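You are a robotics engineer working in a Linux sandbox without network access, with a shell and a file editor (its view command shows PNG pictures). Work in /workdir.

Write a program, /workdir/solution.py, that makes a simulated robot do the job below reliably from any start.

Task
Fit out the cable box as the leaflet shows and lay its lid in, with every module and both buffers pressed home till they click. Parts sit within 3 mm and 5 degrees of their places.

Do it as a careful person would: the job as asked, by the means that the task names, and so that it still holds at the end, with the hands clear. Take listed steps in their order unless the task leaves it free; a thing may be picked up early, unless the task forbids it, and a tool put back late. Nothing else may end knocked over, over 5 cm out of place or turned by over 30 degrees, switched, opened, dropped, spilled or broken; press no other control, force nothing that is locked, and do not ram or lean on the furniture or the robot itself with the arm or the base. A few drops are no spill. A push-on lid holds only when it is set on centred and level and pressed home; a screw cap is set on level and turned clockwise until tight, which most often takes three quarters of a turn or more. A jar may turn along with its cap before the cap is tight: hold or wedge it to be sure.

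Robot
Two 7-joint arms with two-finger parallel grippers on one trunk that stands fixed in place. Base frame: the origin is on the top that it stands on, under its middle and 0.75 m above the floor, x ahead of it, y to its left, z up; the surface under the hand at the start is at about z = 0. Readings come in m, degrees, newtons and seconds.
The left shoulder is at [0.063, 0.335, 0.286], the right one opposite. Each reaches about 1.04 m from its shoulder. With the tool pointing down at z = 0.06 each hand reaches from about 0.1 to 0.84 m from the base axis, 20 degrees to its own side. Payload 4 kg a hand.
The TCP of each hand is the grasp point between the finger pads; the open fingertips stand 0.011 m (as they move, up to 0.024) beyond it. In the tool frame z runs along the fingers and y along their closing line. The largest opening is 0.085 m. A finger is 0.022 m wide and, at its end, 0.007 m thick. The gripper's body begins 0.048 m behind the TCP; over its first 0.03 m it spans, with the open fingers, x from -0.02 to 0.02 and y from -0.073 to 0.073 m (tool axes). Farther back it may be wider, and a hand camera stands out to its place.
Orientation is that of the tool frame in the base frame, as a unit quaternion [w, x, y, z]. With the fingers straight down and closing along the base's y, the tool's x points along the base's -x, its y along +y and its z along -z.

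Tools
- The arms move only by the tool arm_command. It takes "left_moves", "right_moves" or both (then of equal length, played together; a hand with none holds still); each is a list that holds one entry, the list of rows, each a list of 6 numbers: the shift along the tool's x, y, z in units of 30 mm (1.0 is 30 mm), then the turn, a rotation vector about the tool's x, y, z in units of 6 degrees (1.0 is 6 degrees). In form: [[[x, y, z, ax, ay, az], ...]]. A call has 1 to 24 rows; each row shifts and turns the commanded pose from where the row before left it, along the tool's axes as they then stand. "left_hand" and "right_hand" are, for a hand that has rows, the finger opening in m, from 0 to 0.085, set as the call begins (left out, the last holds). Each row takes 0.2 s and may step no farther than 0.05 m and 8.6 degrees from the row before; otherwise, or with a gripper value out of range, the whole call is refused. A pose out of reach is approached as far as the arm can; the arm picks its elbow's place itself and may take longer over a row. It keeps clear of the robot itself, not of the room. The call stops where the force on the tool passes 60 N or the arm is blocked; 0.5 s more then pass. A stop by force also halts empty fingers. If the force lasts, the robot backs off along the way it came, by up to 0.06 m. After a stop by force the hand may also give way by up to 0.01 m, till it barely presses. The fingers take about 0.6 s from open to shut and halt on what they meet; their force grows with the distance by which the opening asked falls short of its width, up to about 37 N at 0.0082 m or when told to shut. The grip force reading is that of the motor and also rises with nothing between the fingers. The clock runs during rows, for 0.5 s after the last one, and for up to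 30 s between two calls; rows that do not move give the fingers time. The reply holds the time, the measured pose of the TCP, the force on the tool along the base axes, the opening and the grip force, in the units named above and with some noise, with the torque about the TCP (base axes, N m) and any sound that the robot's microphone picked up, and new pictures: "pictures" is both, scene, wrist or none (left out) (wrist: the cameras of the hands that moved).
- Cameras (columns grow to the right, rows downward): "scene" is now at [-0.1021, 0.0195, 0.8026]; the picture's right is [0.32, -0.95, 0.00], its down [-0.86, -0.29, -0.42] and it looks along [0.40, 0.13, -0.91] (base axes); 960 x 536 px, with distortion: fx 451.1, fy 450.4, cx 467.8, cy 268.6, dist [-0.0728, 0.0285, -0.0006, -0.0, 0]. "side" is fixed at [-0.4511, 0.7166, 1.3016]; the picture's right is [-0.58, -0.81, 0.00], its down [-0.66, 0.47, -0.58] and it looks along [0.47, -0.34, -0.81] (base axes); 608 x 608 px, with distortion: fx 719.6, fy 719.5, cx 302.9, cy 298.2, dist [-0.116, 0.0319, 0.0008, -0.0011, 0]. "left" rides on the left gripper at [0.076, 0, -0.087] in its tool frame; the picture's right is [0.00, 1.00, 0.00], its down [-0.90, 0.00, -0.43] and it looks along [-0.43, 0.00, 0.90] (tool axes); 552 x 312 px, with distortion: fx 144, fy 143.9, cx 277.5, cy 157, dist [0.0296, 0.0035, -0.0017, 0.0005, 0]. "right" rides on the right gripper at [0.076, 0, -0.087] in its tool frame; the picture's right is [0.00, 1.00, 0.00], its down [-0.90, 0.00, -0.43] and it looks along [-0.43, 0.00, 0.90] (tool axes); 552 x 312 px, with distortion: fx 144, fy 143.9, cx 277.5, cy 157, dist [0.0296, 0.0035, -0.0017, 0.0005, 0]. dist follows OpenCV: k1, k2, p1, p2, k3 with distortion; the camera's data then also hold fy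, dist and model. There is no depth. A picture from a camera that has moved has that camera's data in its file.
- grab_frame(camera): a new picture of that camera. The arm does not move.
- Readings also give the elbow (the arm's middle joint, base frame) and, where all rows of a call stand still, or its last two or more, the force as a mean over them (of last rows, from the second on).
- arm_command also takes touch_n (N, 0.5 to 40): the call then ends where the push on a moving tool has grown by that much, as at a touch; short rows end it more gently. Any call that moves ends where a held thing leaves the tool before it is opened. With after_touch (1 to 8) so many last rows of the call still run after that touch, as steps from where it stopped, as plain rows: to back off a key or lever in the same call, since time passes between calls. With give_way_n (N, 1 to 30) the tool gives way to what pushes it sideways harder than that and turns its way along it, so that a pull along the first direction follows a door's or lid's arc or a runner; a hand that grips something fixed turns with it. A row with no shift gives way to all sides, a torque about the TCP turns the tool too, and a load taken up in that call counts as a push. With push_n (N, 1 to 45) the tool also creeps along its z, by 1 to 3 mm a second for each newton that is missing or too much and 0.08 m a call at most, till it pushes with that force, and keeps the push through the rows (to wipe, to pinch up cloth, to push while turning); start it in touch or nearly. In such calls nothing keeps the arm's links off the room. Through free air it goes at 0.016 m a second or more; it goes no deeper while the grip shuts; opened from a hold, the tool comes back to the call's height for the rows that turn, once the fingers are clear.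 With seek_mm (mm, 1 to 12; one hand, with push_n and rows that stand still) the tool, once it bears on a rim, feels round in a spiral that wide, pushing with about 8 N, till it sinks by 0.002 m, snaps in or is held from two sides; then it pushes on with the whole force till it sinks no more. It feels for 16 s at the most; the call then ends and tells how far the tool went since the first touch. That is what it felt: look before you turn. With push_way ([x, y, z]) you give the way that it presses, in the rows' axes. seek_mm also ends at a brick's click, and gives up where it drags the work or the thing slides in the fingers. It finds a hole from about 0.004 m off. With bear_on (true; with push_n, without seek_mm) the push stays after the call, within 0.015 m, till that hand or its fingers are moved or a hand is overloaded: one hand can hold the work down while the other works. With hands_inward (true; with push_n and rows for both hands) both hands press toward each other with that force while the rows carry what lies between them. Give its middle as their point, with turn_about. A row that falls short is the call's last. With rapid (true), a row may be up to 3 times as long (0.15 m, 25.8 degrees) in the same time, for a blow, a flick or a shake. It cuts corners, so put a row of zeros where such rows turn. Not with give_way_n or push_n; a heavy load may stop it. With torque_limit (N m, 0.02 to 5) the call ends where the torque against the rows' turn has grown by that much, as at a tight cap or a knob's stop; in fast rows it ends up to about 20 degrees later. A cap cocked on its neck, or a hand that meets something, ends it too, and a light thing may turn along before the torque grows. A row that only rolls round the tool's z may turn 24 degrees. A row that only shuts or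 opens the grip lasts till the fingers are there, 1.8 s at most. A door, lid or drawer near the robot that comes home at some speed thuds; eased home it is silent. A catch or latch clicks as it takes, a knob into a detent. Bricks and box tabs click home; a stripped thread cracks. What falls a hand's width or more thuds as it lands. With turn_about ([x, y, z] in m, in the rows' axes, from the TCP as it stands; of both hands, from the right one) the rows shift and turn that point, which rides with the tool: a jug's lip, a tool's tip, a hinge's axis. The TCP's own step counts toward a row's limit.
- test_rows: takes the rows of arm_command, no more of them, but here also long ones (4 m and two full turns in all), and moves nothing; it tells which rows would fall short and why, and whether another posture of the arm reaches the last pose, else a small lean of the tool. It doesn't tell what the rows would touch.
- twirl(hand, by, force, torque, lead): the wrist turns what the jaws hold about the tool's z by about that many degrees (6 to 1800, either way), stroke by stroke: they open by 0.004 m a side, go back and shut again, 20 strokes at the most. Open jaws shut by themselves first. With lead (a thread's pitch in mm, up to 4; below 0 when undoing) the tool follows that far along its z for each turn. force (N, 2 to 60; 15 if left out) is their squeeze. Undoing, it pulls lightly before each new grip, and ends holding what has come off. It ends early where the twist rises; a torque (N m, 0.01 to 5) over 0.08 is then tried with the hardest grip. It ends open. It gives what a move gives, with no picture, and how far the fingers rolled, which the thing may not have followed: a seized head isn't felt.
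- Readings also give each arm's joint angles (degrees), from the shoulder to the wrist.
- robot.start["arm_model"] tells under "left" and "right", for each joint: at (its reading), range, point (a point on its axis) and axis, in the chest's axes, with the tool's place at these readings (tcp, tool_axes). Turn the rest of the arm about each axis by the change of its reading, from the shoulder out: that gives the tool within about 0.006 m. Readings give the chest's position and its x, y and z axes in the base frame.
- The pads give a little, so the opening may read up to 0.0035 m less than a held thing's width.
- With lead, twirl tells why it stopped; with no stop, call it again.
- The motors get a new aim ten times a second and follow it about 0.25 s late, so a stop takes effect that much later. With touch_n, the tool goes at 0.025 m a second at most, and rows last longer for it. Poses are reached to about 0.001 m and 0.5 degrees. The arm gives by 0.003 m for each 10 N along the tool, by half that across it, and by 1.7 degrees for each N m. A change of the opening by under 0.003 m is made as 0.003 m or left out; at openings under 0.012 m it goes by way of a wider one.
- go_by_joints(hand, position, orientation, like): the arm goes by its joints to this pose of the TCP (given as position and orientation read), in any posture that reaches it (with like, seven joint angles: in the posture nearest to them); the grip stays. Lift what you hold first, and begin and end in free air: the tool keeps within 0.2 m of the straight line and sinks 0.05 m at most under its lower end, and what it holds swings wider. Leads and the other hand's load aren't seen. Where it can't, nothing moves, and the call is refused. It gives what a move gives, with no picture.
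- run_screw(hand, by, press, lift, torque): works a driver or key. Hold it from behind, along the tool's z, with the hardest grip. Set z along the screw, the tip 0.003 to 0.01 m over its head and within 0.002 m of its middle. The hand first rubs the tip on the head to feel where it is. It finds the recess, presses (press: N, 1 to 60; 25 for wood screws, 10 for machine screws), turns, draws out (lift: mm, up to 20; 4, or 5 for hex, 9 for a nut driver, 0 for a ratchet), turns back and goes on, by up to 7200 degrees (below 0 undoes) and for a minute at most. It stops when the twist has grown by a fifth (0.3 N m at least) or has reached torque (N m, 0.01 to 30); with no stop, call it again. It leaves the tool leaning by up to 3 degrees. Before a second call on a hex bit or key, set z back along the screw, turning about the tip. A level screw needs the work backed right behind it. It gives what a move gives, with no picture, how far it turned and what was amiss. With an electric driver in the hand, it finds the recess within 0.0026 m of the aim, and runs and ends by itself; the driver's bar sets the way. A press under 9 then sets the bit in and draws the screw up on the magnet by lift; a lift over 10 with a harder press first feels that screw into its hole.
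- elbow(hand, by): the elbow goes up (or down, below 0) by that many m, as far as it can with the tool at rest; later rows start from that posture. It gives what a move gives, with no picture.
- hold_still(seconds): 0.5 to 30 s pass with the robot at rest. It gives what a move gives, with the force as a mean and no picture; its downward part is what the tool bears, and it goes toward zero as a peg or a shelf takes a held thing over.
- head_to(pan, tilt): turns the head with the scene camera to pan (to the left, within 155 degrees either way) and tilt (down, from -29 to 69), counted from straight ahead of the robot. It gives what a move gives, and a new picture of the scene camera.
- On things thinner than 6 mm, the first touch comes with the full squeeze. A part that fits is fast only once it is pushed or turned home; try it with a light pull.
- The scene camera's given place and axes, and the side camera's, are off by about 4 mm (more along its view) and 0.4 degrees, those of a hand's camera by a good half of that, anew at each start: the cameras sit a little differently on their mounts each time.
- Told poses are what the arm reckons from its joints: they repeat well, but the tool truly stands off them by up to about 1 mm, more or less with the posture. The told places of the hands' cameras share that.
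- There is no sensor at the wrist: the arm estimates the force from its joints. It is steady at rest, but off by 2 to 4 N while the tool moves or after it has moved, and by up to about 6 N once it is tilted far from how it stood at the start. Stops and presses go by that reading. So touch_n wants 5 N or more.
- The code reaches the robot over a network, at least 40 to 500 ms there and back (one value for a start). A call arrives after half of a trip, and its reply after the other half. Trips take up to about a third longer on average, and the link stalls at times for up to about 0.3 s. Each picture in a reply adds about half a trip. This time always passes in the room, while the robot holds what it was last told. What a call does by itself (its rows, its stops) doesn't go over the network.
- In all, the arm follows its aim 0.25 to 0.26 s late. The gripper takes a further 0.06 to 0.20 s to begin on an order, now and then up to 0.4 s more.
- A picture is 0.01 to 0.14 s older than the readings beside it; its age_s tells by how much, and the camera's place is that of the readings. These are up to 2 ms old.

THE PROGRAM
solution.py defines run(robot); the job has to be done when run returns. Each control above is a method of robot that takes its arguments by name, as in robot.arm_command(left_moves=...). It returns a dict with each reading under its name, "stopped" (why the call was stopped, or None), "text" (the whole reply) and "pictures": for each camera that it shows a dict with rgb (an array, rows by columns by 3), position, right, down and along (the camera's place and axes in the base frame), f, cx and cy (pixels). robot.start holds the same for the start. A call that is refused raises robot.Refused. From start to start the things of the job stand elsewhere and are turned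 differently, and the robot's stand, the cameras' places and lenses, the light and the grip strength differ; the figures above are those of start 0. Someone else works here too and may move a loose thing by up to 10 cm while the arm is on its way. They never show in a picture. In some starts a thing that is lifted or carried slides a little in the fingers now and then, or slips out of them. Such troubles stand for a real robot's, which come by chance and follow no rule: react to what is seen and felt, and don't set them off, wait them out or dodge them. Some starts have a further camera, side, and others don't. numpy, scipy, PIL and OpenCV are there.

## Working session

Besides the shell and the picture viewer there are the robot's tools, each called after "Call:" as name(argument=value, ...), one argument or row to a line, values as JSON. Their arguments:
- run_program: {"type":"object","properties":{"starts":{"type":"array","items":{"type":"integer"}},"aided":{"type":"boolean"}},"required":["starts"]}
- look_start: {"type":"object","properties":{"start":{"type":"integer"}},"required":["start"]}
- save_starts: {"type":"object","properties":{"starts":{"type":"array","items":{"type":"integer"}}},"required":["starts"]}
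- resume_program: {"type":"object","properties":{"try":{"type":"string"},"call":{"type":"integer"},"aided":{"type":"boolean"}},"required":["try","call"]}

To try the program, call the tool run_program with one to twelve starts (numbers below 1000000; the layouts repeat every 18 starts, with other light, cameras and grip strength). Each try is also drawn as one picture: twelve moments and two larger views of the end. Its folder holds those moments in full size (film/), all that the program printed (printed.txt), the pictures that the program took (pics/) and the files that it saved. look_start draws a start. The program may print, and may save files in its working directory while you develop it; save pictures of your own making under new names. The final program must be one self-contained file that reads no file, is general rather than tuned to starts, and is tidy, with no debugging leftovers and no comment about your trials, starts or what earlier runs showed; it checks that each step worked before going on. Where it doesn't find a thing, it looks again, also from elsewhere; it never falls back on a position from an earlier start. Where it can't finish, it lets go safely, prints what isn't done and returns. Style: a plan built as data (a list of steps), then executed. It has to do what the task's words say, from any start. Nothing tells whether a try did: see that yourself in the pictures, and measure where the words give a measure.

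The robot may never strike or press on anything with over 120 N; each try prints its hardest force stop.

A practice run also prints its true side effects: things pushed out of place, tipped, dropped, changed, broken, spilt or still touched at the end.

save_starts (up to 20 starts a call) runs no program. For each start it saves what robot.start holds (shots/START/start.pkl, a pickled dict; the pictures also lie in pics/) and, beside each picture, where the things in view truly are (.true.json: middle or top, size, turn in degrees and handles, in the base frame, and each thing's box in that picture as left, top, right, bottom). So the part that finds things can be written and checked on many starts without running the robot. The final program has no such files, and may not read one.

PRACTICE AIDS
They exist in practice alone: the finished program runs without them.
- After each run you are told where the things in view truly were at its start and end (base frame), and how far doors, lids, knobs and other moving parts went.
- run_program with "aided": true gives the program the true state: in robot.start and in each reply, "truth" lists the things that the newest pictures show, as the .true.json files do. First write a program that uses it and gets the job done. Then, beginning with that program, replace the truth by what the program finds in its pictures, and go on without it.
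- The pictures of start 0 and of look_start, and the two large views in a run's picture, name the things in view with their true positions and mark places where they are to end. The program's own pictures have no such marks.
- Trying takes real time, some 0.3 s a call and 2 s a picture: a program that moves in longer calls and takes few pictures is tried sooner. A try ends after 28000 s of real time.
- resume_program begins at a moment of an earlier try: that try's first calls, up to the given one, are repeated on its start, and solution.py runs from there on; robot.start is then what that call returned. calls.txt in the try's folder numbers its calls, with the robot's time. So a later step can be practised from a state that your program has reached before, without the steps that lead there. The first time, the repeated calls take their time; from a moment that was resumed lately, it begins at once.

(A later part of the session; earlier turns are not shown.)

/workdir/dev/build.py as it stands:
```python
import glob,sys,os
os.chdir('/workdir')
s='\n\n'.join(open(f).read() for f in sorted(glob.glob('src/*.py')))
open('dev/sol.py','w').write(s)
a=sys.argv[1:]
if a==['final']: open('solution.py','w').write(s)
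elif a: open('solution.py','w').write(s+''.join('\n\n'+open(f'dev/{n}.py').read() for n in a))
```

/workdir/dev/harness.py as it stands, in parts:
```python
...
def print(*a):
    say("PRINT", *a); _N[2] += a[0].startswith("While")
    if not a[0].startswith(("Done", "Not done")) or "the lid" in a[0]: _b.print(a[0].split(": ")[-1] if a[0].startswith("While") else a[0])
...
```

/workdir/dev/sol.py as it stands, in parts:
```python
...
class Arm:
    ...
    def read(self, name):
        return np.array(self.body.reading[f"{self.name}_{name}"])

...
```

```bash
cd /workdir && cat src/64_scout.py src/70_grasps.py
```

```text
# ---------------------------------------------------------------- keeping track of things

SURE, LIKELY = 0.46, 0.38
BORNE_OUT = 0.4


class Scout:
    """Finds the things and keeps their places up to date."""

    def __init__(self, body):
        self.body, self.bench, self.views = body, body.bench, []

    def take_stock(self):
        """Survey the table and find all but the buffers, which show well only once its height has been felt."""
        body, bench = self.body, self.bench
        self.find_table()
        self.views = body.overview()
        self.views += survey(body, self.views)
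        for thing in bench.things:
            if thing.kind is BOX:
                guesses = Evidence(body, self.views, thing).large(BOX, play((10, 10, 10), (0, 0, 10)))
                self.assume_box(max(guesses, key=self.assume_box))
            elif thing.kind is not BUFFER:
                self.find(thing, self.views)
            if not thing.kind.colour:
                self.calibrate(3 * MM)

    def complete_stock(self, height):
        """Note the table's height, and search the survey for whatever is still missing."""
        self.bench.level(height)
        self.calibrate()
        for thing in self.bench.things:
            if not thing.found:
                self.find(thing, self.views)

    def find_table(self):
        """Find the leaflet, which tells where the wall and the table's edges are, and park the arms."""
        body, bench = self.body, self.bench
        views = body.views(body.reading)
        bench.leaflet = find_leaflet(views)
        for arm, angle in itertools.product(body.arms, (90, -90, -90, 90)):
            if bench.leaflet is None:
                arm.glide(arm.tool @ turn(z=angle))
                views.append(arm.look())
                bench.leaflet = find_leaflet(views)
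        if bench.leaflet is None:
            raise Trouble("the leaflet is not to be seen")
        for arm in sorted(body.arms, key=lambda arm: abs(arm.tool[1, 3])):
            arm.park()

    def assume_box(self, guess):
        """Fit the cameras afresh to the box in a pose, and give how well they then bear that pose out."""
        self.bench.mounts.clear()
        self.note(self.bench.the(BOX), guess)
        return self.align(3 * MM)

    def align(self, lift):
        """Fit the cameras' mounts and all things together, and give how well the views bear them out."""
        bench, things = self.bench, self.bench.known()
        guesses = [Guess(thing.shape, thing.place, LEVEL, self.body.blinds([thing])) for thing in things]
        for view in self.views:
            if view.camera not in HANDS:
                bench.mounts[view.camera] = bench.mounts[view.camera] @ aimed(view, guesses)
        for thing, guess in zip(things, adjust(guesses, self.views, WIDE, bench.mounts, lift)):
            thing.place = guess.place
        return np.mean([guess.support for guess in guesses])

    def calibrate(self, lift=0.0):
        """Bring the cameras, the things and the leaflet into line; with lift also the table's height."""
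        bench = self.bench
        self.align(lift)
        bench.height = bench.the(BOX).place[2, 3]
        board = raised(bench.leaflet, bench.height - bench.leaflet[2, 3]) @ LEAFLET_BOARD
        sheet = fit(LEAFLET_SHEET, board, self.views, LEVEL, bench.solids(), (8, 8) + WIDE)
        if sheet.support > BORNE_OUT:
            bench.leaflet = sheet.place @ inverse(LEAFLET_BOARD)

    def find(self, thing, views, last=None):
        """Search views for a thing that lies on the table, or on whatever is under its last place. Tells whether it did."""
        bench, kind = self.bench, thing.kind
        evidence, guesses = Evidence(self.body, views, thing), []
        if not kind.colour:
            guesses.append(evidence.large(kind, LEVEL, thing.place[2, 3] - bench.height if thing.fitted else 0.0)[0])
            if self.note(thing, guesses[0], guesses[0].support > (0.35 if last is None else 0.7)):
                return True
        for spot in evidence.spots(kind)[:24] if kind.colour else ():
            guesses += evidence.resting(kind, spot)
            if kind is not BUFFER and guesses and guesses[-1].score > SURE + 0.04:
                return self.note(thing, guesses[-1])
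        if last is not None and not thing.fitted:
            guesses += evidence.fallen(kind, last)
        return any(self.examine(thing, rough.place, SURE) for rough in sorted(guesses, key=lambda guess: -guess.score)[:4])

    def locate(self, thing, doubted=False):
        """Look closely at a thing. Where it is not, search for it, nearby at first and then all over the table.
        If its place on the table is doubted, search all over at once."""
        body, bench, last = self.body, self.bench, thing.place
        doubted = doubted and not bench.aloft(thing.shape, last)
        if thing.found and not doubted and self.examine(thing, last, LIKELY):
            return
        below = np.append(thing.middle[:2], bench.height + 0.05)
        for around in (None if doubted else below, None, None):
            bench.lose(thing)
            views = close_views(body, below, 0.06, body.blinds(), 3) + survey(body, around=around) + body.overview()
            self.watch_box(views)
            if self.find(thing, views, last) and self.examine(thing, thing.place, LIKELY):
                return
        raise Trouble(f"the {thing.kind.name} is not to be found")

    def examine(self, thing, place, enough):
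        """Look closely at a place where a thing may be. Tells whether it is there or just beside."""
        bench, kind, shape, middle = self.bench, thing.kind, thing.shape, carry(place, thing.shape.middle)
        views = close_views(self.body, middle, shape.radius, self.body.blinds(bench.company(thing)))
        aloft = bench.aloft(shape, place) and not thing.fitted
        if aloft:
            self.watch_box(views)
        evidence = Evidence(self.body, views, thing)
        if not evidence.views:
            return False
        guesses = [evidence.hunt(kind, [place] * 24, freedom, evidence.views, 3 * MM) for freedom in (LEVEL, FREE)[:1 + aloft]]
        if aloft and (guesses[0].score < LIKELY or not thing.found):
            guesses += evidence.tumbled(kind, place, 6 * MM, evidence.views, 5)
        elif not aloft and kind.colour and (guesses[0].score < SURE + 0.1 or kind is BUFFER):
            guesses += evidence.resting(kind, middle)
            if kind is not BUFFER and best(guesses).score < SURE + 0.04:
                guesses.append(evidence.hunt(kind, [best(guesses).place] * 24, FREE, evidence.views, 3 * MM))
        guess = max(guesses, key=lambda guess: guess.score - 0.05 * (guess.play is FREE))
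        if kind.twin is not None:
            guess.place = max(guess.place, guess.place @ kind.twin, key=lambda place: evidence.marked(kind, place))
        return self.note(thing, guess, guess.score > enough)

    def watch_box(self, views):
        """Make sure by these views that the box has not moved, unless the loose frame or lid may be hiding it."""
        bench, held = self.bench, [arm.held for arm in self.body.arms]
        covers = [thing for thing in (bench.the(FRAME), bench.the(LID)) if not thing.fitted and thing not in held]
        bare = all(thing.found and not bench.aloft(thing.shape, thing.place) for thing in covers)
        if bare and bench.host.found and not self.refit(bench.host, views):
            bench.lose(bench.host)
            raise Trouble("the box is not where it was")

    def refit(self, thing, views):
        """Note a level thing's place as these views show it. Gives False where they show that it is not there.
        For a small part that has not been moved they count only as much as the views before them."""
        evidence = Evidence(self.body, views, thing)
        if evidence.faint(thing.kind, thing.place):
            views = evidence.nearest(thing.middle, 2)
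            if not views:
                return True
            guess = evidence.hunt(BUFFER, [thing.place] * 24, LEVEL, views, 1.5 * MM)
        else:
            guess = max((fit(thing.shape, thing.place, views, freedom, self.body.blinds([thing]), reaches)
                         for freedom, reaches in ((STEADY, FINE), (LEVEL, WIDE))),
                        key=lambda guess: guess.support + 0.03 * (guess.play is STEADY))
            if guess.shown < 15:
                return True
        if thing.kind.colour and apart(guess.place, thing.place) < 4.5 * MM:
            guess.place = partway(thing.place, guess.place, 0.5)
        return self.note(thing, guess, guess.score > LIKELY or guess.support > BORNE_OUT)

    def study_hold(self, arm, views, swivel):
        """Note how the held thing sits in the fingers, which may have let it slide down and swivel by so much."""
        shape, blinds = arm.held.shape, self.body.blinds(self.bench.company(arm.held))
        hold, lean, along = inverse(arm.grasp.tool), 0.15 if arm.held.kind.colour else 2, 2 if arm.held.kind is LID else 0.3
        firm = fit(shape, arm.tool @ hold, views, play((along, 0.7, 0.2), (lean, lean, 0.5), arm.tool), blinds, WIDE[3:])
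        sliding = play((0.2, 0.2, 4), (0, 0, 0)) + play((0, 0, 0), (lean, lean + swivel, 0.5), arm.tool)
        slid = max((fit(shape, raised(arm.tool @ turn(y=angle) @ hold, -drop * MM), views, sliding, blinds, WIDE[3:])
                    for drop in (3, 6, 9, 12) for angle in {-swivel, 0, swivel}), key=lambda guess: guess.support)
        guess = slid if slid.support > firm.support + 0.08 else firm
        if self.note(arm.held, guess, guess.support > 0.3):
            arm.hold = inverse(arm.tool) @ guess.place

    def note(self, thing, guess, good=True):
        if good:
            self.bench.move(thing, guess.place)
        return good
# ---------------------------------------------------------------- choosing grasps

LEAD = 60 * MM
MOUTH = 6 * MM
STEEPEST = 63


@dataclass(eq=False)
class Approach:
    """How an arm comes to a part at a place: from its hover along the lead to the mouth, and from there straight down."""
    arm: Arm
    grasp: Grasp
    like: np.ndarray
    stroke: np.ndarray
    opening: float
    posture: np.ndarray
    cost: float

    def poses(self, place):
        """The tool at the hover, at the mouth and on the part, for a part that lies about as planned."""
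        tool = place @ self.like @ self.grasp.tool
        return [pose(stop[:3, 3] - self.stroke[-1, :3, 3]) @ tool for stop in self.stroke[::2]]


def approaches(arms, thing, place, grasps, entry=0.0, laden=True, likes=None):
    """The best approach for each arm and grasp that can get at a thing in a place, and take it along if laden."""
    options = [(grasp, like, place @ like @ grasp.tool) for grasp in grasps for like in likes or thing.shape.likes]
    options = [option for option in options if -option[2][2, 2] > np.cos(np.radians(STEEPEST))]
    found = []
    for width in {grasp.width for grasp, _, _ in options}:
        shut = hand_solids(width)
        clear = [(grasp, like, tool) for grasp, like, tool in options
                 if grasp.width == width and shut.bottoms(tool) > arms[0].body.bench.height + 0.3 * MM]
        found += [approach for arm in arms if clear for approach in weighed(arm, thing, place, clear, entry, laden)]
    return {(approach.arm, approach.grasp): approach for approach in sorted(found, key=lambda approach: -approach.cost)}


def weighed(arm, thing, place, options, entry, laden):
    """The approaches that an arm can make for grasps of one width, with their costs."""
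    picks, strokes = [], []
    for grasp, like, tool in options:
        mouth = raised(tool, entry + MOUTH)
        for way in [np.array([0, 0, 1])] + [-tool[:3, 2]] * bool(tool[2, 2] > -0.9):
            picks.append((grasp, like))
            strokes.append([pose(way * LEAD) @ mouth, pose(way * LEAD / 2) @ mouth, mouth, raised(tool, entry / 2), tool])
    strokes, clearance = np.array(strokes), arm.clearance(without=thing)
    postures, costs = clearance.postures(strokes[:, ::2])
    costs += 4 * (1 + strokes[:, -1, 2, 2]) + [0.5 * grasp.cost + arm.misgivings(stroke[-1])
                                                for (grasp, _), stroke in zip(picks, strokes)]
    usable = np.flatnonzero(np.isfinite(costs))
    usable = usable[hand_solids(picks[0][0].width).gaps_to(clearance.room, strokes[usable, -1], 2 * MM) > 0]
    if laden:
        lifted = np.tile(place, (len(usable), 2, 1, 1))
        lifted[..., :3, 3] += strokes[usable, :2, :3, 3] - strokes[usable, -1:, :3, 3]
        tight = min(3 * MM, thing.shape.solids.gaps_to(clearance.room, place) - MM)
        usable = usable[(thing.shape.solids.gaps_to(clearance.room, lifted) > (2 * MM, tight)).all(1)]
    room = clearance.room + thing.shape.solids.moved(place)
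    for rank, spare in enumerate(picks[0][0].spares):
        opening = picks[0][0].width + spare * MM
        gaps = hand_solids(opening).gaps_to(room, strokes[usable], 8 * MM).min(1)
        for index, gap in zip(usable, gaps):
            if gap > 1.2 * MM:
                yield Approach(arm, *picks[index], strokes[index], opening, postures[index],
                               costs[index] + 0.1 * rank + 1.5 * ramp(gap, 7 * MM, MM) ** 2)
        usable = usable[(gaps < 5 * MM) & (gaps > -6 * MM)]


def free_spots(body, thing):
    """Points of the table with room round them; those that both arms reach well come first."""
    bench = body.bench
    points = bench.chart(0.02, 0.1).points(bench.height).reshape(-1, 3)
    room = body.blinds(bench.company(thing)).gaps(points + (0, 0, 15 * MM)) - thing.shape.radius
    strain = np.max([np.abs(np.linalg.norm((points - arm.chain.shoulder)[:, :2], axis=1) - 0.47) for arm in body.arms], 0)
    spots = []
    far = np.linalg.norm(points - bench.the(BOX).middle, axis=1)
    for index in np.argsort(np.maximum(strain, 0.19) - np.minimum(room, 0.08) + 0.15 * far):
        if room[index] > 25 * MM and all(np.linalg.norm(points[index] - spot) > 0.09 for spot in spots):
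            spots.append(points[index])
    return spots


def stopovers(thing, spot):
    """Poses in which a part can be laid down at a spot, to be taken up again in another way.
    A buffer that is tipped over is let go a little higher, since the fingers then reach below it."""
    rests = thing.shape.rests
    righted = abs(thing.place[2, 2] - rests[0][2, 2]) < 0.3
    spot = spot + (0, 0, 9 * MM * (thing.kind is BUFFER and not righted))
    return [pose(spot) @ turn(z=yaw) @ rest for rest in (rests[:1] if righted else rests[:-1])
            for yaw in range(0, 180 if rest[2, 2] > 0.9 and len(thing.shape.likes) > 1 else 360, 45)]


def best_pair(takes, gives):
    """The cheapest two approaches, one of each kind, that share arm and grasp, with their cost."""
    return min(((takes[key].cost + gives[key].cost + 2, takes[key], gives[key]) for key in takes if key in gives),
               key=lambda entry: entry[0], default=(np.inf, None, None))


def next_move(body, thing, seat, entry):
    """The first leg of the best way, if any, to bring a thing to its seat: how to take it, how to give it and where."""
    def ways(place, height=0.0):
        return approaches(body.arms, thing, place, thing.shape.grasps, height)

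    places = [thing.place, seat]
    stands = [ways(thing.place, entry * (apart(thing.place, seat) < entry + MOUTH)), ways(seat, entry)]
    if not stands[1]:
        raise Trouble(f"no hand can get at the seat of the {thing.kind.name}")
    for tried, spot in enumerate(free_spots(body, thing)[:14] + [None]):
        costs = np.array([[best_pair(takes, gives)[0] for gives in stands] for takes in stands])
        if thing.kind.colour and body.bench.aloft(thing.shape, thing.place):
            costs[0, 1] = costs[1, 0] = np.inf
        lengths, onward = dijkstra(costs, indices=1, return_predecessors=True)
        if spot is None or not stands[0] or lengths[0] < 5.5 + 1.5 * tried:
            break
        places += stopovers(thing, spot)
        stands += [ways(place) for place in places[len(stands):]]
    if np.isinf(lengths[0]):
        return None, None, None
    return *best_pair(stands[0], stands[onward[0]])[1:], places[onward[0]]


@cache
def tiptoes():
    """Poses of the shut hand, leaning this way and that, in which its lowest point is at the origin."""
    balls, tools = hand_solids(0).balls, []
    for aside, ahead, roll in itertools.product(range(-45, 46, 15), range(-45, 46, 15), range(0, 360, 90)):
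        tool = turn(x=aside) @ turn(y=ahead) @ DOWN @ turn(z=roll)
        points = carry(tool, balls[:, :3]) - balls[:, 3:] * (0, 0, 1)
        tools.append(pose(-points[points[:, 2] < points[:, 2].min() + 0.1 * MM].mean(0)) @ tool)
    return np.array([tool for tool in tools if np.linalg.norm(tool[:3, 3]) < 30 * MM])


def nudges(thing, way):
    """Poses of the shut hand, in a thing's frame, from which it can shove the thing along a way or drag it by its top."""
    points = carry(thing.place, thing.shape.corners) - thing.middle
    rear, low, high = (points @ way).min(), points[:, 2].min(), points[:, 2].max()
    spots = [(rear - behind * MM, aside * MM, low + 2 * MM) for behind in (5, 10, 17) for aside in (0, 5, -5)]
    if thing.kind is not BUFFER:
        spots.append((0, 0, high + 3 * MM))
    frame = inverse(thing.place) @ pose(thing.middle) @ turn(z=heading(way))
    return np.vstack([frame @ pose(spot) @ tiptoes() for spot in spots])


def way_out(body, thing):
    """How to come at a thing that no hand can take, and where to nudge it so that one can."""
    room = body.blinds([thing])
    tight = min(thing.shape.solids.gaps_to(room, thing.place), 4 * MM) - 2 * MM
    for far, way in itertools.product((20, 45, 90, 160), sorted(spokes(36), key=lambda way: -abs(way @ thing.place[:3, 2]))):
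        places = np.array([pose(way * length * MM) @ thing.place for length in np.linspace(0, far, 2 + far // 15)])
        if (thing.shape.solids.gaps_to(room, places).min() < tight or body.bench.peril(places[-1, :3, 3]) > 5
                or not approaches(body.arms, thing, places[-1], thing.shape.grasps)):
            continue
        tools = nudges(thing, way)
        grasps = [Grasp(tool, 0, 0, (0,)) for tool in tools[hand_solids(0).gaps_to(room, places[:, None] @ tools, 2 * MM).min(0) > MM]]
        cost, take, _ = best_pair(*(approaches(body.arms, thing, place, grasps, laden=False, likes=[pose()])
                                    for place in (thing.place, places[-1])))
        if np.isfinite(cost):
            return take, places[-1]
    raise Trouble(f"no hand can get at the {thing.kind.name}")


def awkward(body, steps, place, among):
    """Those among the steps whose seats no hand gets at well with the box in a place."""
    bench, found = body.bench, []
    with bench.supposing():
        bench.move(bench.the(BOX), place)
        for step in steps:
            part, seat = bench.loose(step.kind, place @ step.seat), place @ step.seat
            if step in among and all(way.cost > 3.2 for way in
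                                     approaches(body.arms, part, seat, part.shape.grasps, step.entry).values()):
                found.append(step)
            part.place, part.found, part.fitted = seat, True, True
    return found


def box_shift(body, steps, origin):
    """How to take the box and where near its origin to shift it, if the hands then get at the seats better."""
    bench, box = body.bench, body.bench.the(BOX)
    start, room = box.place, body.blinds(bench.company(box))

    def ways(place):
        return approaches(body.arms, box, place, box.shape.grasps, 30 * MM, laden=False)

    def round_about(place, among):
        return [step for spoke in spokes(4) for step in awkward(body, steps, place @ pose(spoke * 4 * MM), among)]

    worst = round_about(start, steps)
    places = np.array([origin @ pose(spoke * length) @ turn(z=yaw)
                       for yaw in (0, 12, -12, 24, -24) for length in (0.025, 0.04) for spoke in spokes(12)])
    clear = [bench.peril(carry(place, box.shape.corners)).max() < 8 and box.shape.solids.gaps_to(room, place) > 12 * MM
             and box.shape.solids.gaps_to(room, np.array(between(start, place, 10 * MM, 6))).min() > 2 * MM for place in places]
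    fair = itertools.islice((place for place in places[clear] if worst and not awkward(body, steps, place, worst)), 8)
    for count, place in sorted(((len(round_about(place, worst)), place) for place in fair), key=lambda entry: entry[0]):
        cost, take, _ = best_pair(ways(start), ways(place))
        if count < len(worst) and np.isfinite(cost) and not awkward(body, steps, place, steps):
            return take, place
    return None, None
```

```bash
cd /workdir && cat src/75_work.py src/80_plan.py; cat dev/harness.py
```

```text
# ---------------------------------------------------------------- handling the parts

ATTEMPTS = 16


@dataclass(eq=False)
class Step:
    """Fit a part to its seat in the box. It meets the box `entry` over the seat and has found its opening once it is
    below `catch`. Where there is a flat `ledge` so far behind the opening, the part's height is first felt on it.
    A part that is to lie `flush` is afterwards felt against the frame."""
    words: str
    kind: Kind
    seat: np.ndarray
    entry: float
    catch: float
    clicks: bool = False
    ledge: float = 0.0
    flush: bool = False


class Fitter:
    """Carries out steps, and checks each before it goes on."""

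    def __init__(self, body):
        self.body, self.bench, self.scout = body, body.bench, Scout(body)
        self.box, self.approved = self.bench.the(BOX), pose()

    def prepare(self):
        self.scout.take_stock()
        self.scout.complete_stock(self.table_height())

    def table_height(self):
        """Feel the table's height at a free spot."""
        for spot in free_spots(self.body, Thing(BUFFER))[:5]:
            with suppress(Trouble), self.fingertips_over(Thing(BUFFER, pose(spot))) as arm:
                return self.feel_table(arm)
        raise Trouble("the table's height could not be felt")

    def seat(self, step):
        return self.box.place @ step.seat

    def make_room(self, steps):
        """Shift the open box a little if the hands cannot get at all these steps' seats where it stands."""
        origin = self.box.place
        if self.bench.host is not self.box or apart(origin, self.approved) < 2.5 * MM:
            return
        for _ in range(3):
            take, place = box_shift(self.body, steps, origin)
            if take:
                with trying("shift the box"):
                    self.drag_box(take, place)
                self.scout.locate(self.box)
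            if not take or apart(self.box.place, place) < 3 * MM:
                break
        self.approved = self.box.place

    def drag_box(self, way, place):
        with self.coming_by(way) as arm:
            self.grip(arm, way, self.box)
            try:
                arm.glide(raised(arm.tool, 3 * MM))
                for _ in range(2):
                    goal = way.poses(place)[-1]
                    arm.glide(raised(goal, arm.tool[2, 3] - goal[2, 3]), 3 * MM, touch_n=40)
                arm.glide(raised(arm.tool, -3 * MM))
            finally:
                arm.release(way.opening)
                self.bench.move(self.box, pose((*self.box.place[:2, 3], place[2, 3]), place[:3, :3]))

    def regroup(self):
        """After trouble, find the box again if it is lost and lay down what a hand still holds."""
        if not self.box.found:
            self.scout.locate(self.bench.host)
        self.let_go()

    def carry_out(self, step):
        """Look at the part and do what it needs next, till it has clicked or, if it has no catch, till sight and touch
        show it in its seat. A black part hardly shows in the dark box, so there it is followed by touch alone."""
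        part = self.bench.loose(step.kind, self.seat(step))
        clicks, presses, felt, seated, progress = self.body.clicks, 0, np.inf, False, -1
        black = step.kind.colour == "black"
        for attempt in range(ATTEMPTS):
            with trying(step.words):
                self.regroup()
                if not (black and -3 * MM < felt < step.catch):
                    self.scout.locate(part, doubted=(attempt - progress) % 4 == 0)
                aside, high, askew = misfit(part, self.seat(step))
                down = not step.clicks and felt < (1.1 if step.flush else 2.3) * MM and presses >= (step.flush or black)
                entered = aside < (3 + 2 * step.flush) * MM and abs(high) < step.catch + 2 * MM and askew < 20
                if down and aside < 5 * MM and abs(high) < 4 * MM and askew < 8:
                    seated = True
                elif entered and presses < (4 if step.clicks else 2):
                    presses += 1
                    felt = self.press_on(part, step)
                else:
                    presses, felt = 0, np.inf
                    felt = self.bring(part, step)
                progress = attempt
            if seated or (step.clicks and self.body.clicks > clicks):
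                part.place, part.found, part.fitted = self.seat(step), self.box.found, True
                return
        raise Trouble(f"the {part.kind.name} is not in its seat")

    def press_on(self, part, step):
        """Press a part into its seat with the fingertips. Gives how high over it the part is then felt."""
        host = self.bench.host
        datum = self.press_top(host, host.place) if step.flush else 0
        felt = self.press_top(part, self.seat(step), hard=step.clicks) - datum
        part.place = raised(self.seat(step), max(felt, 0))
        return felt

    def press_top(self, thing, place, hard=False):
        """Press on a thing's top. Gives how much higher that is than with the thing in a place."""
        with self.fingertips_over(thing, hard) as arm:
            if arm.feel(raised(arm.tool, -25 * MM)):
                if hard:
                    arm.bear_down()
                arm.press(GENTLE)
            return hand_solids(arm.opening).bottoms(arm.tool) - carry(place, thing.shape.corners)[:, 2].max()

    def bring(self, part, step):
        """Take a part to its seat or, where no one grasp leads there, to a stopover on the table.
        Gives how high over its seat it was felt to stop."""
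        seat = self.seat(step)
        take, give, place = next_move(self.body, part, seat, step.entry)
        if not take:
            self.nudge(part)
            return np.inf
        with self.coming_by(take) as arm:
            self.grip(arm, take, part)
            self.lift(arm, take)
        if place is seat:
            return self.insert(give, step)
        self.lay_down(give, place)
        return np.inf

    def nudge(self, part):
        """Shove or drag a part with the fingertips out of a corner where no hand can take it."""
        way, place = way_out(self.body, part)
        dragging = hand_solids(0).bottoms(way.stroke[-1]) > part.middle[2]
        with self.coming_by(way) as arm:
            if arm.feel(way.stroke[2], 5 * MM) or arm.feel(raised(way.stroke[-1], -15 * MM * dragging)) != dragging:
                raise Trouble(f"the fingers did not come down by the {part.kind.name} as they should")
            if dragging:
                arm.glide(raised(arm.tool, -1.2 * MM))
            stretch = (place - part.place)[:3, 3]
            arm.glide(pose(stretch + unit(stretch) * 8 * MM) @ arm.tool, 2.2 * MM, touch_n=GENTLE)
            arm.feel(raised(arm.tool, 5 * MM) if dragging else raised(way.stroke[-1], 2 * MM), 5 * MM)
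            part.place = place

    @contextmanager
    def coming_by(self, way):
        """Bring the arm to an approach's hover, and draw it back from wherever the work has ended."""
        arm = way.arm
        try:
            if not arm.held:
                arm.ready_fingers(way.opening)
            arm.travel(way.posture)
            if not arm.reaches(way.stroke[2::2]):
                arm.failures += [way.stroke[-1]] * 3
                raise Trouble(f"the {arm.name} arm would fall short")
            try:
                yield arm
            finally:
                hover, _, mouth, _, _ = way.stroke
                if arm.tool[2, 3] < mouth[2, 3]:
                    arm.glide(raised(arm.tool, mouth[2, 3] - arm.tool[2, 3]), 6 * MM)
                arm.glide(hover)
        except Trouble:
            arm.failures.append(way.stroke[-1])
            raise

    @contextmanager
    def fingertips_over(self, part, hard=False):
        """Bring the fingertips over a part. A hard press wants the elbow near, and is made in a new way each time."""
        def cost(way):
            elbow = way.arm.chain.forward(way.posture[None])[1][0, 3]
            lever = np.linalg.norm((elbow - part.middle)[:2])
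            return way.cost + 0.3 * way.arm.parked + hard * 15 * max(lever - ELBOW_LEVER, 0)

        ways = approaches(self.body.arms, part, part.place, part.shape.presses, laden=False).values()
        if not ways:
            raise Trouble(f"no hand can press on the {part.kind.name}")
        way = min(ways, key=cost)
        way.arm.failures += [way.stroke[-1] @ turn(z=flip) for flip in (0, 180) if hard]
        with self.coming_by(way) as arm:
            arm.feel(way.stroke[-1], 5 * MM)
            yield arm

    def feel_table(self, arm):
        """Lower the fingertips onto the table and give its height."""
        hand = hand_solids(arm.opening)
        met = arm.feel(raised(arm.tool, self.bench.height - 12 * MM - hand.bottoms(arm.tool)))
        height = hand.bottoms(arm.tool)
        if not met or height > self.bench.height + 10 * MM:
            raise Trouble("the fingers did not come down on the table")
        return height

    def grip(self, arm, way, part):
        """From the hover, look at the part once more, come down round it and close the fingers."""
        name, grasp = part.kind.name, way.grasp
        if not self.scout.refit(part, [arm.look()]):
            raise Trouble(f"the {name} is not where it was")
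        hover, mouth, tool = way.poses(part.place)
        arm.glide(hover)
        blocked = arm.feel(mouth, 5 * MM)
        if not blocked and hand_solids(grasp.width).bottoms(tool) < self.bench.height + 2.5 * MM:
            rise = self.feel_table(arm) - self.bench.height
            tool = raised(tool, rise)
            blocked = abs(rise) > 3 * MM or (not grasp.light and arm.glide(tool))
        elif not blocked:
            blocked = arm.feel(tool, 3 * MM)
        if blocked:
            raise Trouble(f"the fingers met something on their way round the {name}")
        arm.spread(grasp.width - grasp.squeeze)
        if abs(arm.opening - grasp.width) > min(4.5 * MM, grasp.squeeze / 2):
            arm.spread(way.opening)
            raise Trouble(f"the fingers did not close on the {name} as they should")
        arm.grasp = replace(grasp, tool=grasp.tool @ pose(within(tool, arm.tool[:3, 3]) * (1, 0, 1)))
        arm.held, arm.hold = part, inverse(arm.grasp.tool)

    def lift(self, arm, way):
        """Lift a small part clear, unless it drags something heavy along."""
        start, part = arm.tool, arm.held
        hover, mouth, _ = way.poses(part.place)
        if part.kind.colour and any(arm.glide(goal, 5 * MM, touch_n=GENTLE) for goal in (mouth, partway(mouth, hover, 0.2))):
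            arm.feel(start, 5 * MM)
            arm.release(way.opening)
            raise Trouble(f"the {part.kind.name} is caught on something")

    def lay_down(self, way, place):
        """Set the held part on the table; a grommet without pressing, since it would bend."""
        with self.coming_by(way) as arm:
            mouth, tool = way.poses(place)[1], place @ way.like @ inverse(arm.hold)
            if arm.feel(mouth, 5 * MM) and apart(arm.tool, mouth) > 4 * MM:
                raise Trouble(f"something is in the way of the {arm.held.kind.name}")
            arm.feel(raised(tool, 0.3 * MM if arm.held.kind is GROMMET else -6 * MM))
            self.bench.move(arm.held, raised(place, self.bench.height - arm.held.shape.solids.bottoms(place)))
            arm.release(way.opening)

    def insert(self, way, step):
        with self.coming_by(way) as arm:
            if not any(self.enter(arm, way, step, swivel) for swivel in (0, 5, 2)):
                raise Trouble(f"the {step.kind.name} does not go in")
            part = arm.held
            arm.release(way.opening)
        _, felt, _ = misfit(part, self.seat(step))
        if part.kind.colour:
            self.scout.refit(self.bench.host, [arm.look()])
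        part.place = self.seat(step)
        return felt

    def enter(self, arm, way, step, swivel):
        """Line the held part up over its seat by sight and let it down by feel. Tells whether it went in."""
        def goal(over, behind=0.0):
            return self.seat(step) @ shift(0, behind, over) @ way.like @ inverse(arm.hold)

        def height():
            return arm.tool[2, 3] - goal(0)[2, 3]

        for _ in range(2):
            views = [arm.look()] + ([] if step.kind.colour else self.body.overview())
            self.scout.study_hold(arm, views, swivel)
            self.scout.watch_box(views)
            arm.feel(goal(step.entry + MOUTH), 5 * MM)
        if step.ledge:
            arm.feel(goal(step.entry + MOUTH, step.ledge), 3 * MM)
            if arm.feel(goal(0, step.ledge)):
                arm.hold = inverse(arm.tool) @ raised(arm.held.place, step.entry - height())
            arm.glide(raised(arm.tool, 3 * MM))
            arm.feel(goal(step.entry + 3 * MM), 3 * MM)
        arm.feel(goal(step.entry + 2 * MM))
        clicks = self.body.clicks
        for leeway in (0, 2.5 * MM, 2.5 * MM):
            if leeway:
                arm.seek()
            arm.feel(raised(arm.tool, -height() - 6 * MM))
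            if step.clicks and height() < min(step.catch + leeway, step.entry - MM):
                self.press_home(arm, clicks)
            if self.body.clicks > clicks or height() < (0.7 if leeway or step.clicks else 0.4) * step.catch:
                return True
        arm.glide(goal(step.entry + 2 * MOUTH))
        return False

    def press_home(self, arm, clicks):
        """Press harder and harder till more than so many clicks have been heard."""
        for force in FIRM:
            arm.press(force)
            if self.body.clicks > clicks:
                break

    def let_go(self):
        """Lay down at a free spot whatever a hand holds."""
        for arm in self.body.arms:
            spots = free_spots(self.body, arm.held) if arm.held else []
            for spot in spots:
                ways = [(way, place) for place in stopovers(arm.held, spot)
                        for way in approaches([arm], arm.held, place, [arm.grasp]).values()] if arm.held else []
                if ways:
                    with suppress(Trouble):
                        self.lay_down(*min(ways, key=lambda entry: entry[0].cost))


@contextmanager
def trying(words):
    try:
        yield
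    except Trouble as trouble:
        print(f"While trying to {words}: {trouble}.")


def misfit(part, seat):
    """How far a part's middle lies beside and over its place in a seat, and by how much the part is turned."""
    x, y, z = within(seat, part.middle) - part.shape.middle
    turns = min((twist(seat @ like, part.place) for like in part.shape.likes), key=np.linalg.norm)
    return np.hypot(x, y), z, np.linalg.norm(turns[:2] if part.kind is BUFFER else turns)
# ---------------------------------------------------------------- the plan, as the leaflet has it

THINGS = (BOX, FRAME, LID, SWITCH, CHARGER, HOLDER, SOCKET, SOCKET, GROMMET, GROMMET, DATA, BUFFER, BUFFER)

PLAN = [
    Step("click the switch into bay 1", SWITCH, shift(-0.110, 0.012, 0.008), 16 * MM, 13 * MM, clicks=True),
    Step("click a socket into bay 2", SOCKET, shift(-0.055, 0.012, 0.008), 16 * MM, 13 * MM, clicks=True),
    Step("click a socket into bay 3", SOCKET, shift(0.0, 0.012, 0.008), 16 * MM, 13 * MM, clicks=True),
    Step("click the charger into bay 4", CHARGER, shift(0.055, 0.012, 0.008), 16 * MM, 13 * MM, clicks=True),
    Step("click the data module into bay 5", DATA, shift(0.110, 0.012, 0.008), 16 * MM, 13 * MM, clicks=True),
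    Step("slide a grommet into the left notch", GROMMET, shift(-0.1585, 0.0, 0.028), 30 * MM, 9 * MM),
    Step("slide a grommet into the right notch", GROMMET, shift(0.1585, 0.0, 0.028), 30 * MM, 9 * MM),
    Step("set the frame on the box", FRAME, shift(0.0, 0.0, 0.043), 15 * MM, 6 * MM),
    Step("click a buffer into the left hole", BUFFER, shift(-0.130, -0.035, 0.043), 5.7 * MM, 3.5 * MM, clicks=True, ledge=5.5 * MM),
    Step("click a buffer into the right hole", BUFFER, shift(0.130, -0.035, 0.043), 5.7 * MM, 3.5 * MM, clicks=True, ledge=5.5 * MM),
    Step("lay the lid into the frame", LID, shift(0.0, 0.010, 0.061), 4 * MM, 3.2 * MM, flush=True),
]


def run(robot):
    fitter = Fitter(Body(robot, Bench(THINGS)))
    steps = list(PLAN)
    try:
        fitter.prepare()
        while steps:
            fitter.make_room(steps)
            fitter.carry_out(steps[0])
            print(f"Done: {steps.pop(0).words}.")
    except Trouble as trouble:
        print(f"Stopped: {trouble}.")
        for step in steps:
            print(f"Not done: {step.words}.")
    fitter.let_go()
    for arm in fitter.body.arms:
        with suppress(Trouble):
            arm.park()
import pickle as _pickle, time as _time, os as _os
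_LOG = open("log.txt", "w"); _T0 = _time.process_time(); _N = [0, 0, 0]; _W0 = _time.time()
class _Cap(BaseException): pass
import builtins as _b
def say(*a): _b.print(*a, file=_LOG, flush=True)
def P(T):
    if T is None: return "None"
    return "(%.1f %.1f %.1f | yaw %.1f tilt %.1f)" % (*T[:3, 3] * 1000, heading(T[:, 1]) - 90, np.degrees(np.arccos(np.clip(abs(T[2, 2]), -1, 1))))
_call = Body.call
def _logged(self, control, **kw):
    if _time.time() - _W0 > 2700 or _N[2] > 7: _b.print("DEV CAP"); raise _Cap()
    hand = kw.get("hand") or ("left" if "left_moves" in kw else "right")
    short = {k: (len(v[0]) if k.endswith("moves") else np.round(v, 3 if k != "like" else 0).tolist() if not isinstance(v, str) else v) for k, v in kw.items() if k not in ("position", "orientation")}
    try: r = _call(self, control, **kw)
    except Trouble as e:
        say("   c", control, short, "REFUSED", e); raise
    _N[0] += 1
    if r.get("truth"): self.truth = r["truth"]
    extra = [l for l in r["text"].split("\n") if l.startswith("heard")]
    if "left_position" in r:
        a = self.arms[HANDS.index(hand)]
        say("   c%d t%.0f cpu%.0f" % (_N[0], r["t"], _time.process_time() - _T0), control[:3], short, P(a.tool), "q", a.read("joint angles").round().astype(int).tolist(), "F", r[hand + "_ft_force"], "w%.1f" % (r[hand + "_grip_width"] * 1000), extra or "", (r["stopped"] or "")[:150], [l for l in r["text"].split("\n") if "sank" in l or "felt" in l or "spiral" in l] if "seek_mm" in kw else "")
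    else: say("   c%d" % _N[0], control, short, r["text"][:200] if control == "test_rows" else "")
    return r
Body.call = _logged
_views = Body.views
def _kept(self, reply):
    vs = _views(self, reply)
    for v in vs:
        v.number = _N[1]; _N[1] += 1
        meta = dict(tools={a.name: a.tool for a in self.arms}, openings={a.name: a.opening for a in self.arms}, call=_N[0], height=self.bench.height, leaflet=self.bench.leaflet,
                    things=[(t.kind.name, t.place if t.found else None, t.fitted) for t in self.bench.things], truth=reply.get("truth"), holds={a.name: (a.held.kind.name, a.hold) for a in self.arms if a.held})
        with open("views.pkl", "ab") as f: _pickle.dump(({**{k: x for k, x in v.__dict__.items()}, "mounts": dict(v.mounts), "robot": v.robot.parts}, meta), f)
        say("   view", v.number, v.camera)
    return vs
Body.views = _kept
_note = Scout.note
def _noted(self, thing, guess, good=True):
    say(" note", thing.kind.name, P(guess.place), "sup %.2f shown %.0f score %.2f" % (guess.support, guess.shown, guess.score), "ok" if good else "REJECTED")
    return _note(self, thing, guess, good)
Scout.note = _noted
_cal = Scout.calibrate
def _calibrated(self, lift=0.0):
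    _cal(self, lift); say(" cal h %.1f" % (self.bench.height * 1000), {c: np.r_[m[:3, 3] * 1000, twist(pose(), m)].round(2).tolist() for c, m in self.bench.mounts.items() if c in HANDS})
Scout.calibrate = _calibrated
cv2.setNumThreads(1)
_next = next_move
def next_move(body, thing, seat, entry):
    t = _time.process_time(); take, give, place = _next(body, thing, seat, entry)
    if take is None:
        say(" move", thing.kind.name, "NONE", "%.1fs" % (_time.process_time() - t)); return take, give, place
    say(" move", thing.kind.name, take.arm.name, "SEAT" if place is seat else "via " + P(place), "take %.1f %s op%.0f" % (take.cost, P(take.stroke[-1]), take.opening * 1e3), "give %.1f %s op%.0f" % (give.cost, P(give.stroke[-1]), give.opening * 1e3), "%.1fs" % (_time.process_time() - t))
    return take, give, place
_bshift = box_shift
def box_shift(body, steps, origin):
    t = _time.process_time(); take, place = _bshift(body, steps, origin)
    say(" boxshift", P(place), "%.1fs" % (_time.process_time() - t)); return take, place
_wout = way_out
def way_out(body, thing):
    t = _time.process_time(); take, place = _wout(body, thing)
    say(" wayout", P(thing.place), P(place), "%.1fs" % (_time.process_time() - t)); return take, place
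_misfit = misfit
def misfit(part, seat):
    m = _misfit(part, seat)
    if m[0] < .03: say(" misfit", part.kind.name, "aside %.1f high %.1f askew %.1f" % (m[0] * 1e3, m[1] * 1e3, m[2]))
    return m
_study = Scout.study_hold
def _studied(self, arm, views, sw):
    _study(self, arm, views, sw); n = inverse(arm.grasp.tool); m = arm.held.shape.middle
    say(" hold", ((carry(arm.hold, m) - carry(n, m)) * 1e3).round(1), (n[:3, :3] @ twist(n, arm.hold)).round(1))
Scout.study_hold = _studied
_enter = Fitter.enter
def _entered(self, arm, way, step, sw):
    r = _enter(self, arm, way, step, sw); say(" entered", r, (within(self.seat(step), arm.held.place[:3, 3]) * 1e3).round(1)); return r
Fitter.enter = _entered
_ptop = Fitter.press_top
def _topped(self, thing, place, hard=False):
    r = _ptop(self, thing, place, hard); say(" top", thing.kind.name, "%.1f" % (r * 1e3)); return r
Fitter.press_top = _topped
_prepare = Fitter.prepare
def _prepared(self):
    _prepare(self); b = self.bench
    _pickle.dump(([(x.kind.name, x.place if x.found else None) for x in b.things], dict(b.mounts), b.height, b.leaflet), open('stock.pkl', 'wb'))
Fitter.prepare = _prepared
_FULL = list(PLAN)
_carry = Fitter.carry_out
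def _carried(self, step):
    b = self.bench; say("STEP", step.words, "call", _N[0])
    _pickle.dump(([(x.place, x.found, x.fitted) for x in b.things], dict(b.mounts), b.height, b.leaflet, _N[0]), open('state%d.pkl' % _FULL.index(step), 'wb'))
    _carry(self, step)
Fitter.carry_out = _carried
import builtins as _b
def print(*a):
    say("PRINT", *a); _N[2] += a[0].startswith("While")
    if not a[0].startswith(("Done", "Not done")) or "the lid" in a[0]: _b.print(a[0].split(": ")[-1] if a[0].startswith("While") else a[0])
_run = run
def run(robot):
    try: _run(robot)
    except _Cap: pass
```

```bash
cd /workdir && cp -r src dev/src043 && python dev/build.py && awk 'length>120 {print FILENAME": "FNR": "length}' src/*.py && python - <<'E'
import ast,re,collections
s=open('/workdir/dev/sol.py').read(); t=ast.parse(s)
words=collections.Counter(re.findall(r'[A-Za-z_]\w*',re.sub(r'""".*?"""|#.*','',s,flags=0)))
defs=set()
for n in ast.walk(t):
    if isinstance(n,(ast.FunctionDef,ast.ClassDef)): defs.add(n.name)
    if isinstance(n,ast.Name) and isinstance(n.ctx,ast.Store): defs.add(n.id)
    if isinstance(n,ast.Attribute) and isinstance(n.ctx,ast.Store): defs.add(n.attr)
    if isinstance(n,ast.alias): defs.add(n.asname or n.name)
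loads=collections.Counter()
for n in ast.walk(t):
    if isinstance(n,ast.Name) and isinstance(n.ctx,ast.Load): loads[n.id]+=1
    if isinstance(n,ast.Attribute) and isinstance(n.ctx,ast.Load): loads[n.attr]+=1
print('unused',[d for d in defs if not loads[d]])
for f in ast.walk(t):
    if isinstance(f,ast.FunctionDef):
        st={n.id for n in ast.walk(f) if isinstance(n,ast.Name) and isinstance(n.ctx,ast.Store)}|{a.arg for a in f.args.args}
        ld={n.id for n in ast.walk(f) if isinstance(n,ast.Name) and isinstance(n.ctx,ast.Load)}
        u=st-ld-{'_','self'}
        if u: print(f.name,u)
E
```

```text
src/25_shapes.py: 97: 124
src/25_shapes.py: 189: 121
src/45_planner.py: 78: 129
src/62_search.py: 62: 127
src/62_search.py: 65: 127
src/62_search.py: 68: 134
src/62_search.py: 99: 124
src/62_search.py: 188: 124
src/62_search.py: 230: 122
src/62_search.py: 248: 134
src/64_scout.py: 79: 124
src/64_scout.py: 92: 123
src/64_scout.py: 120: 127
src/64_scout.py: 163: 124
src/64_scout.py: 164: 121
src/70_grasps.py: 10: 122
src/70_grasps.py: 45: 122
src/70_grasps.py: 73: 122
src/70_grasps.py: 133: 122
src/70_grasps.py: 147: 125
src/70_grasps.py: 153: 135
src/70_grasps.py: 190: 128
src/75_work.py: 226: 125
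src/80_plan.py: 14: 133
src/80_plan.py: 15: 133
unused ['__add__', '__init__', '_']
cue {'seen'}
```

```bash
cd /workdir && cat dev/ed.py dev/clicks.py dev/ev.sh; ls runs/043_start102 runs/040_start98; head -5 runs/040_start98/calls.txt | cut -c1-250; df -h /workdir | tail -1
```

```text
def sub(path, old, new, count=1):
    import glob
    path=glob.glob('/workdir/src/'+path+'*')[0] if path[0].isdigit() else '/workdir/'+path
    s=open(path).read()
    assert s.count(old)>=1, (path, old)
    assert count!=1 or s.count(old)==1, ('many',path, old)
    open(path,'w').write(s.replace(old,new))

def rep(f,a,b,new):
    import glob; p=glob.glob(f'/workdir/src/{f}*')[0]; s=open(p).read()
    i=s.index(a); j=s.index(b,i) if b else len(s); open(p,'w').write(s[:i]+new+s[j:])
import glob,re,sys
for f in sorted(glob.glob('/workdir/runs/0*/log.txt')):
    r=f.split('/')[-2]
    if r<sys.argv[1]: continue
    step,heard,tops=None,[],[]
    for i,l in enumerate(open(f)):
        if l.startswith('STEP'): step,heard,tops,i0,ent=l[5:].split(' call')[0],[],[],i+1,''
        heard+=re.findall(r"heard: ([a-z, ]+)",l)
        if l.startswith(' top'): tops.append(l.split()[-1])
        if l.startswith(' entered'): ent=l.strip()
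        if l.startswith('PRINT Done: click') and not any('snap' in h or 'click' in h for h in heard): print(r,i0,i+1,step,heard,tops,ent)
#!/bin/bash
# ev.sh run from to [width]: events only
grep -n "^ note\|^PRINT\|^ move \|^ wayout\|^ hold\|^ misfit\|^ entered\|^STEP\|^ top\|^ boxshift\|heard" /workdir/runs/$1/log.txt | awk -F: -v a=$2 -v b=$3 '$1>=a && $1<=b' | sed -e "s/ q \[[^]]*\]//" -e "s/'//g" -e 's/shown \([0-9]*\) /n\1 /' -e 's/| yaw //g' -e 's/ tilt / /g' -e 's/ score 0.00//' -e 's/While trying to [^:]*://' -e 's/ stopped.*//' -e 's/ cpu.*}//' | cut -c1-${4:-130}
runs/040_start98:
calls.txt
film
film.png
log.txt
pics
printed.txt
solution.py
state0.pkl
state1.pkl
state10.pkl
state2.pkl
state3.pkl
state4.pkl
state5.pkl
state6.pkl
state7.pkl
state8.pkl
state9.pkl
stock.pkl
views.pkl

runs/043_start102:
calls.txt
film
film.png
log.txt
pics
printed.txt
solution.py
state0.pkl
state1.pkl
state10.pkl
state2.pkl
state3.pkl
state4.pkl
state5.pkl
state6.pkl
state7.pkl
state8.pkl
state9.pkl
views.pkl
1 3.9 s go_by_joints
2 6.7 s go_by_joints
3 9.2 s go_by_joints
4 11.7 s go_by_joints
5 11.8 s grab_frame
/dev/vda        252G   14G   68G  17% /
```

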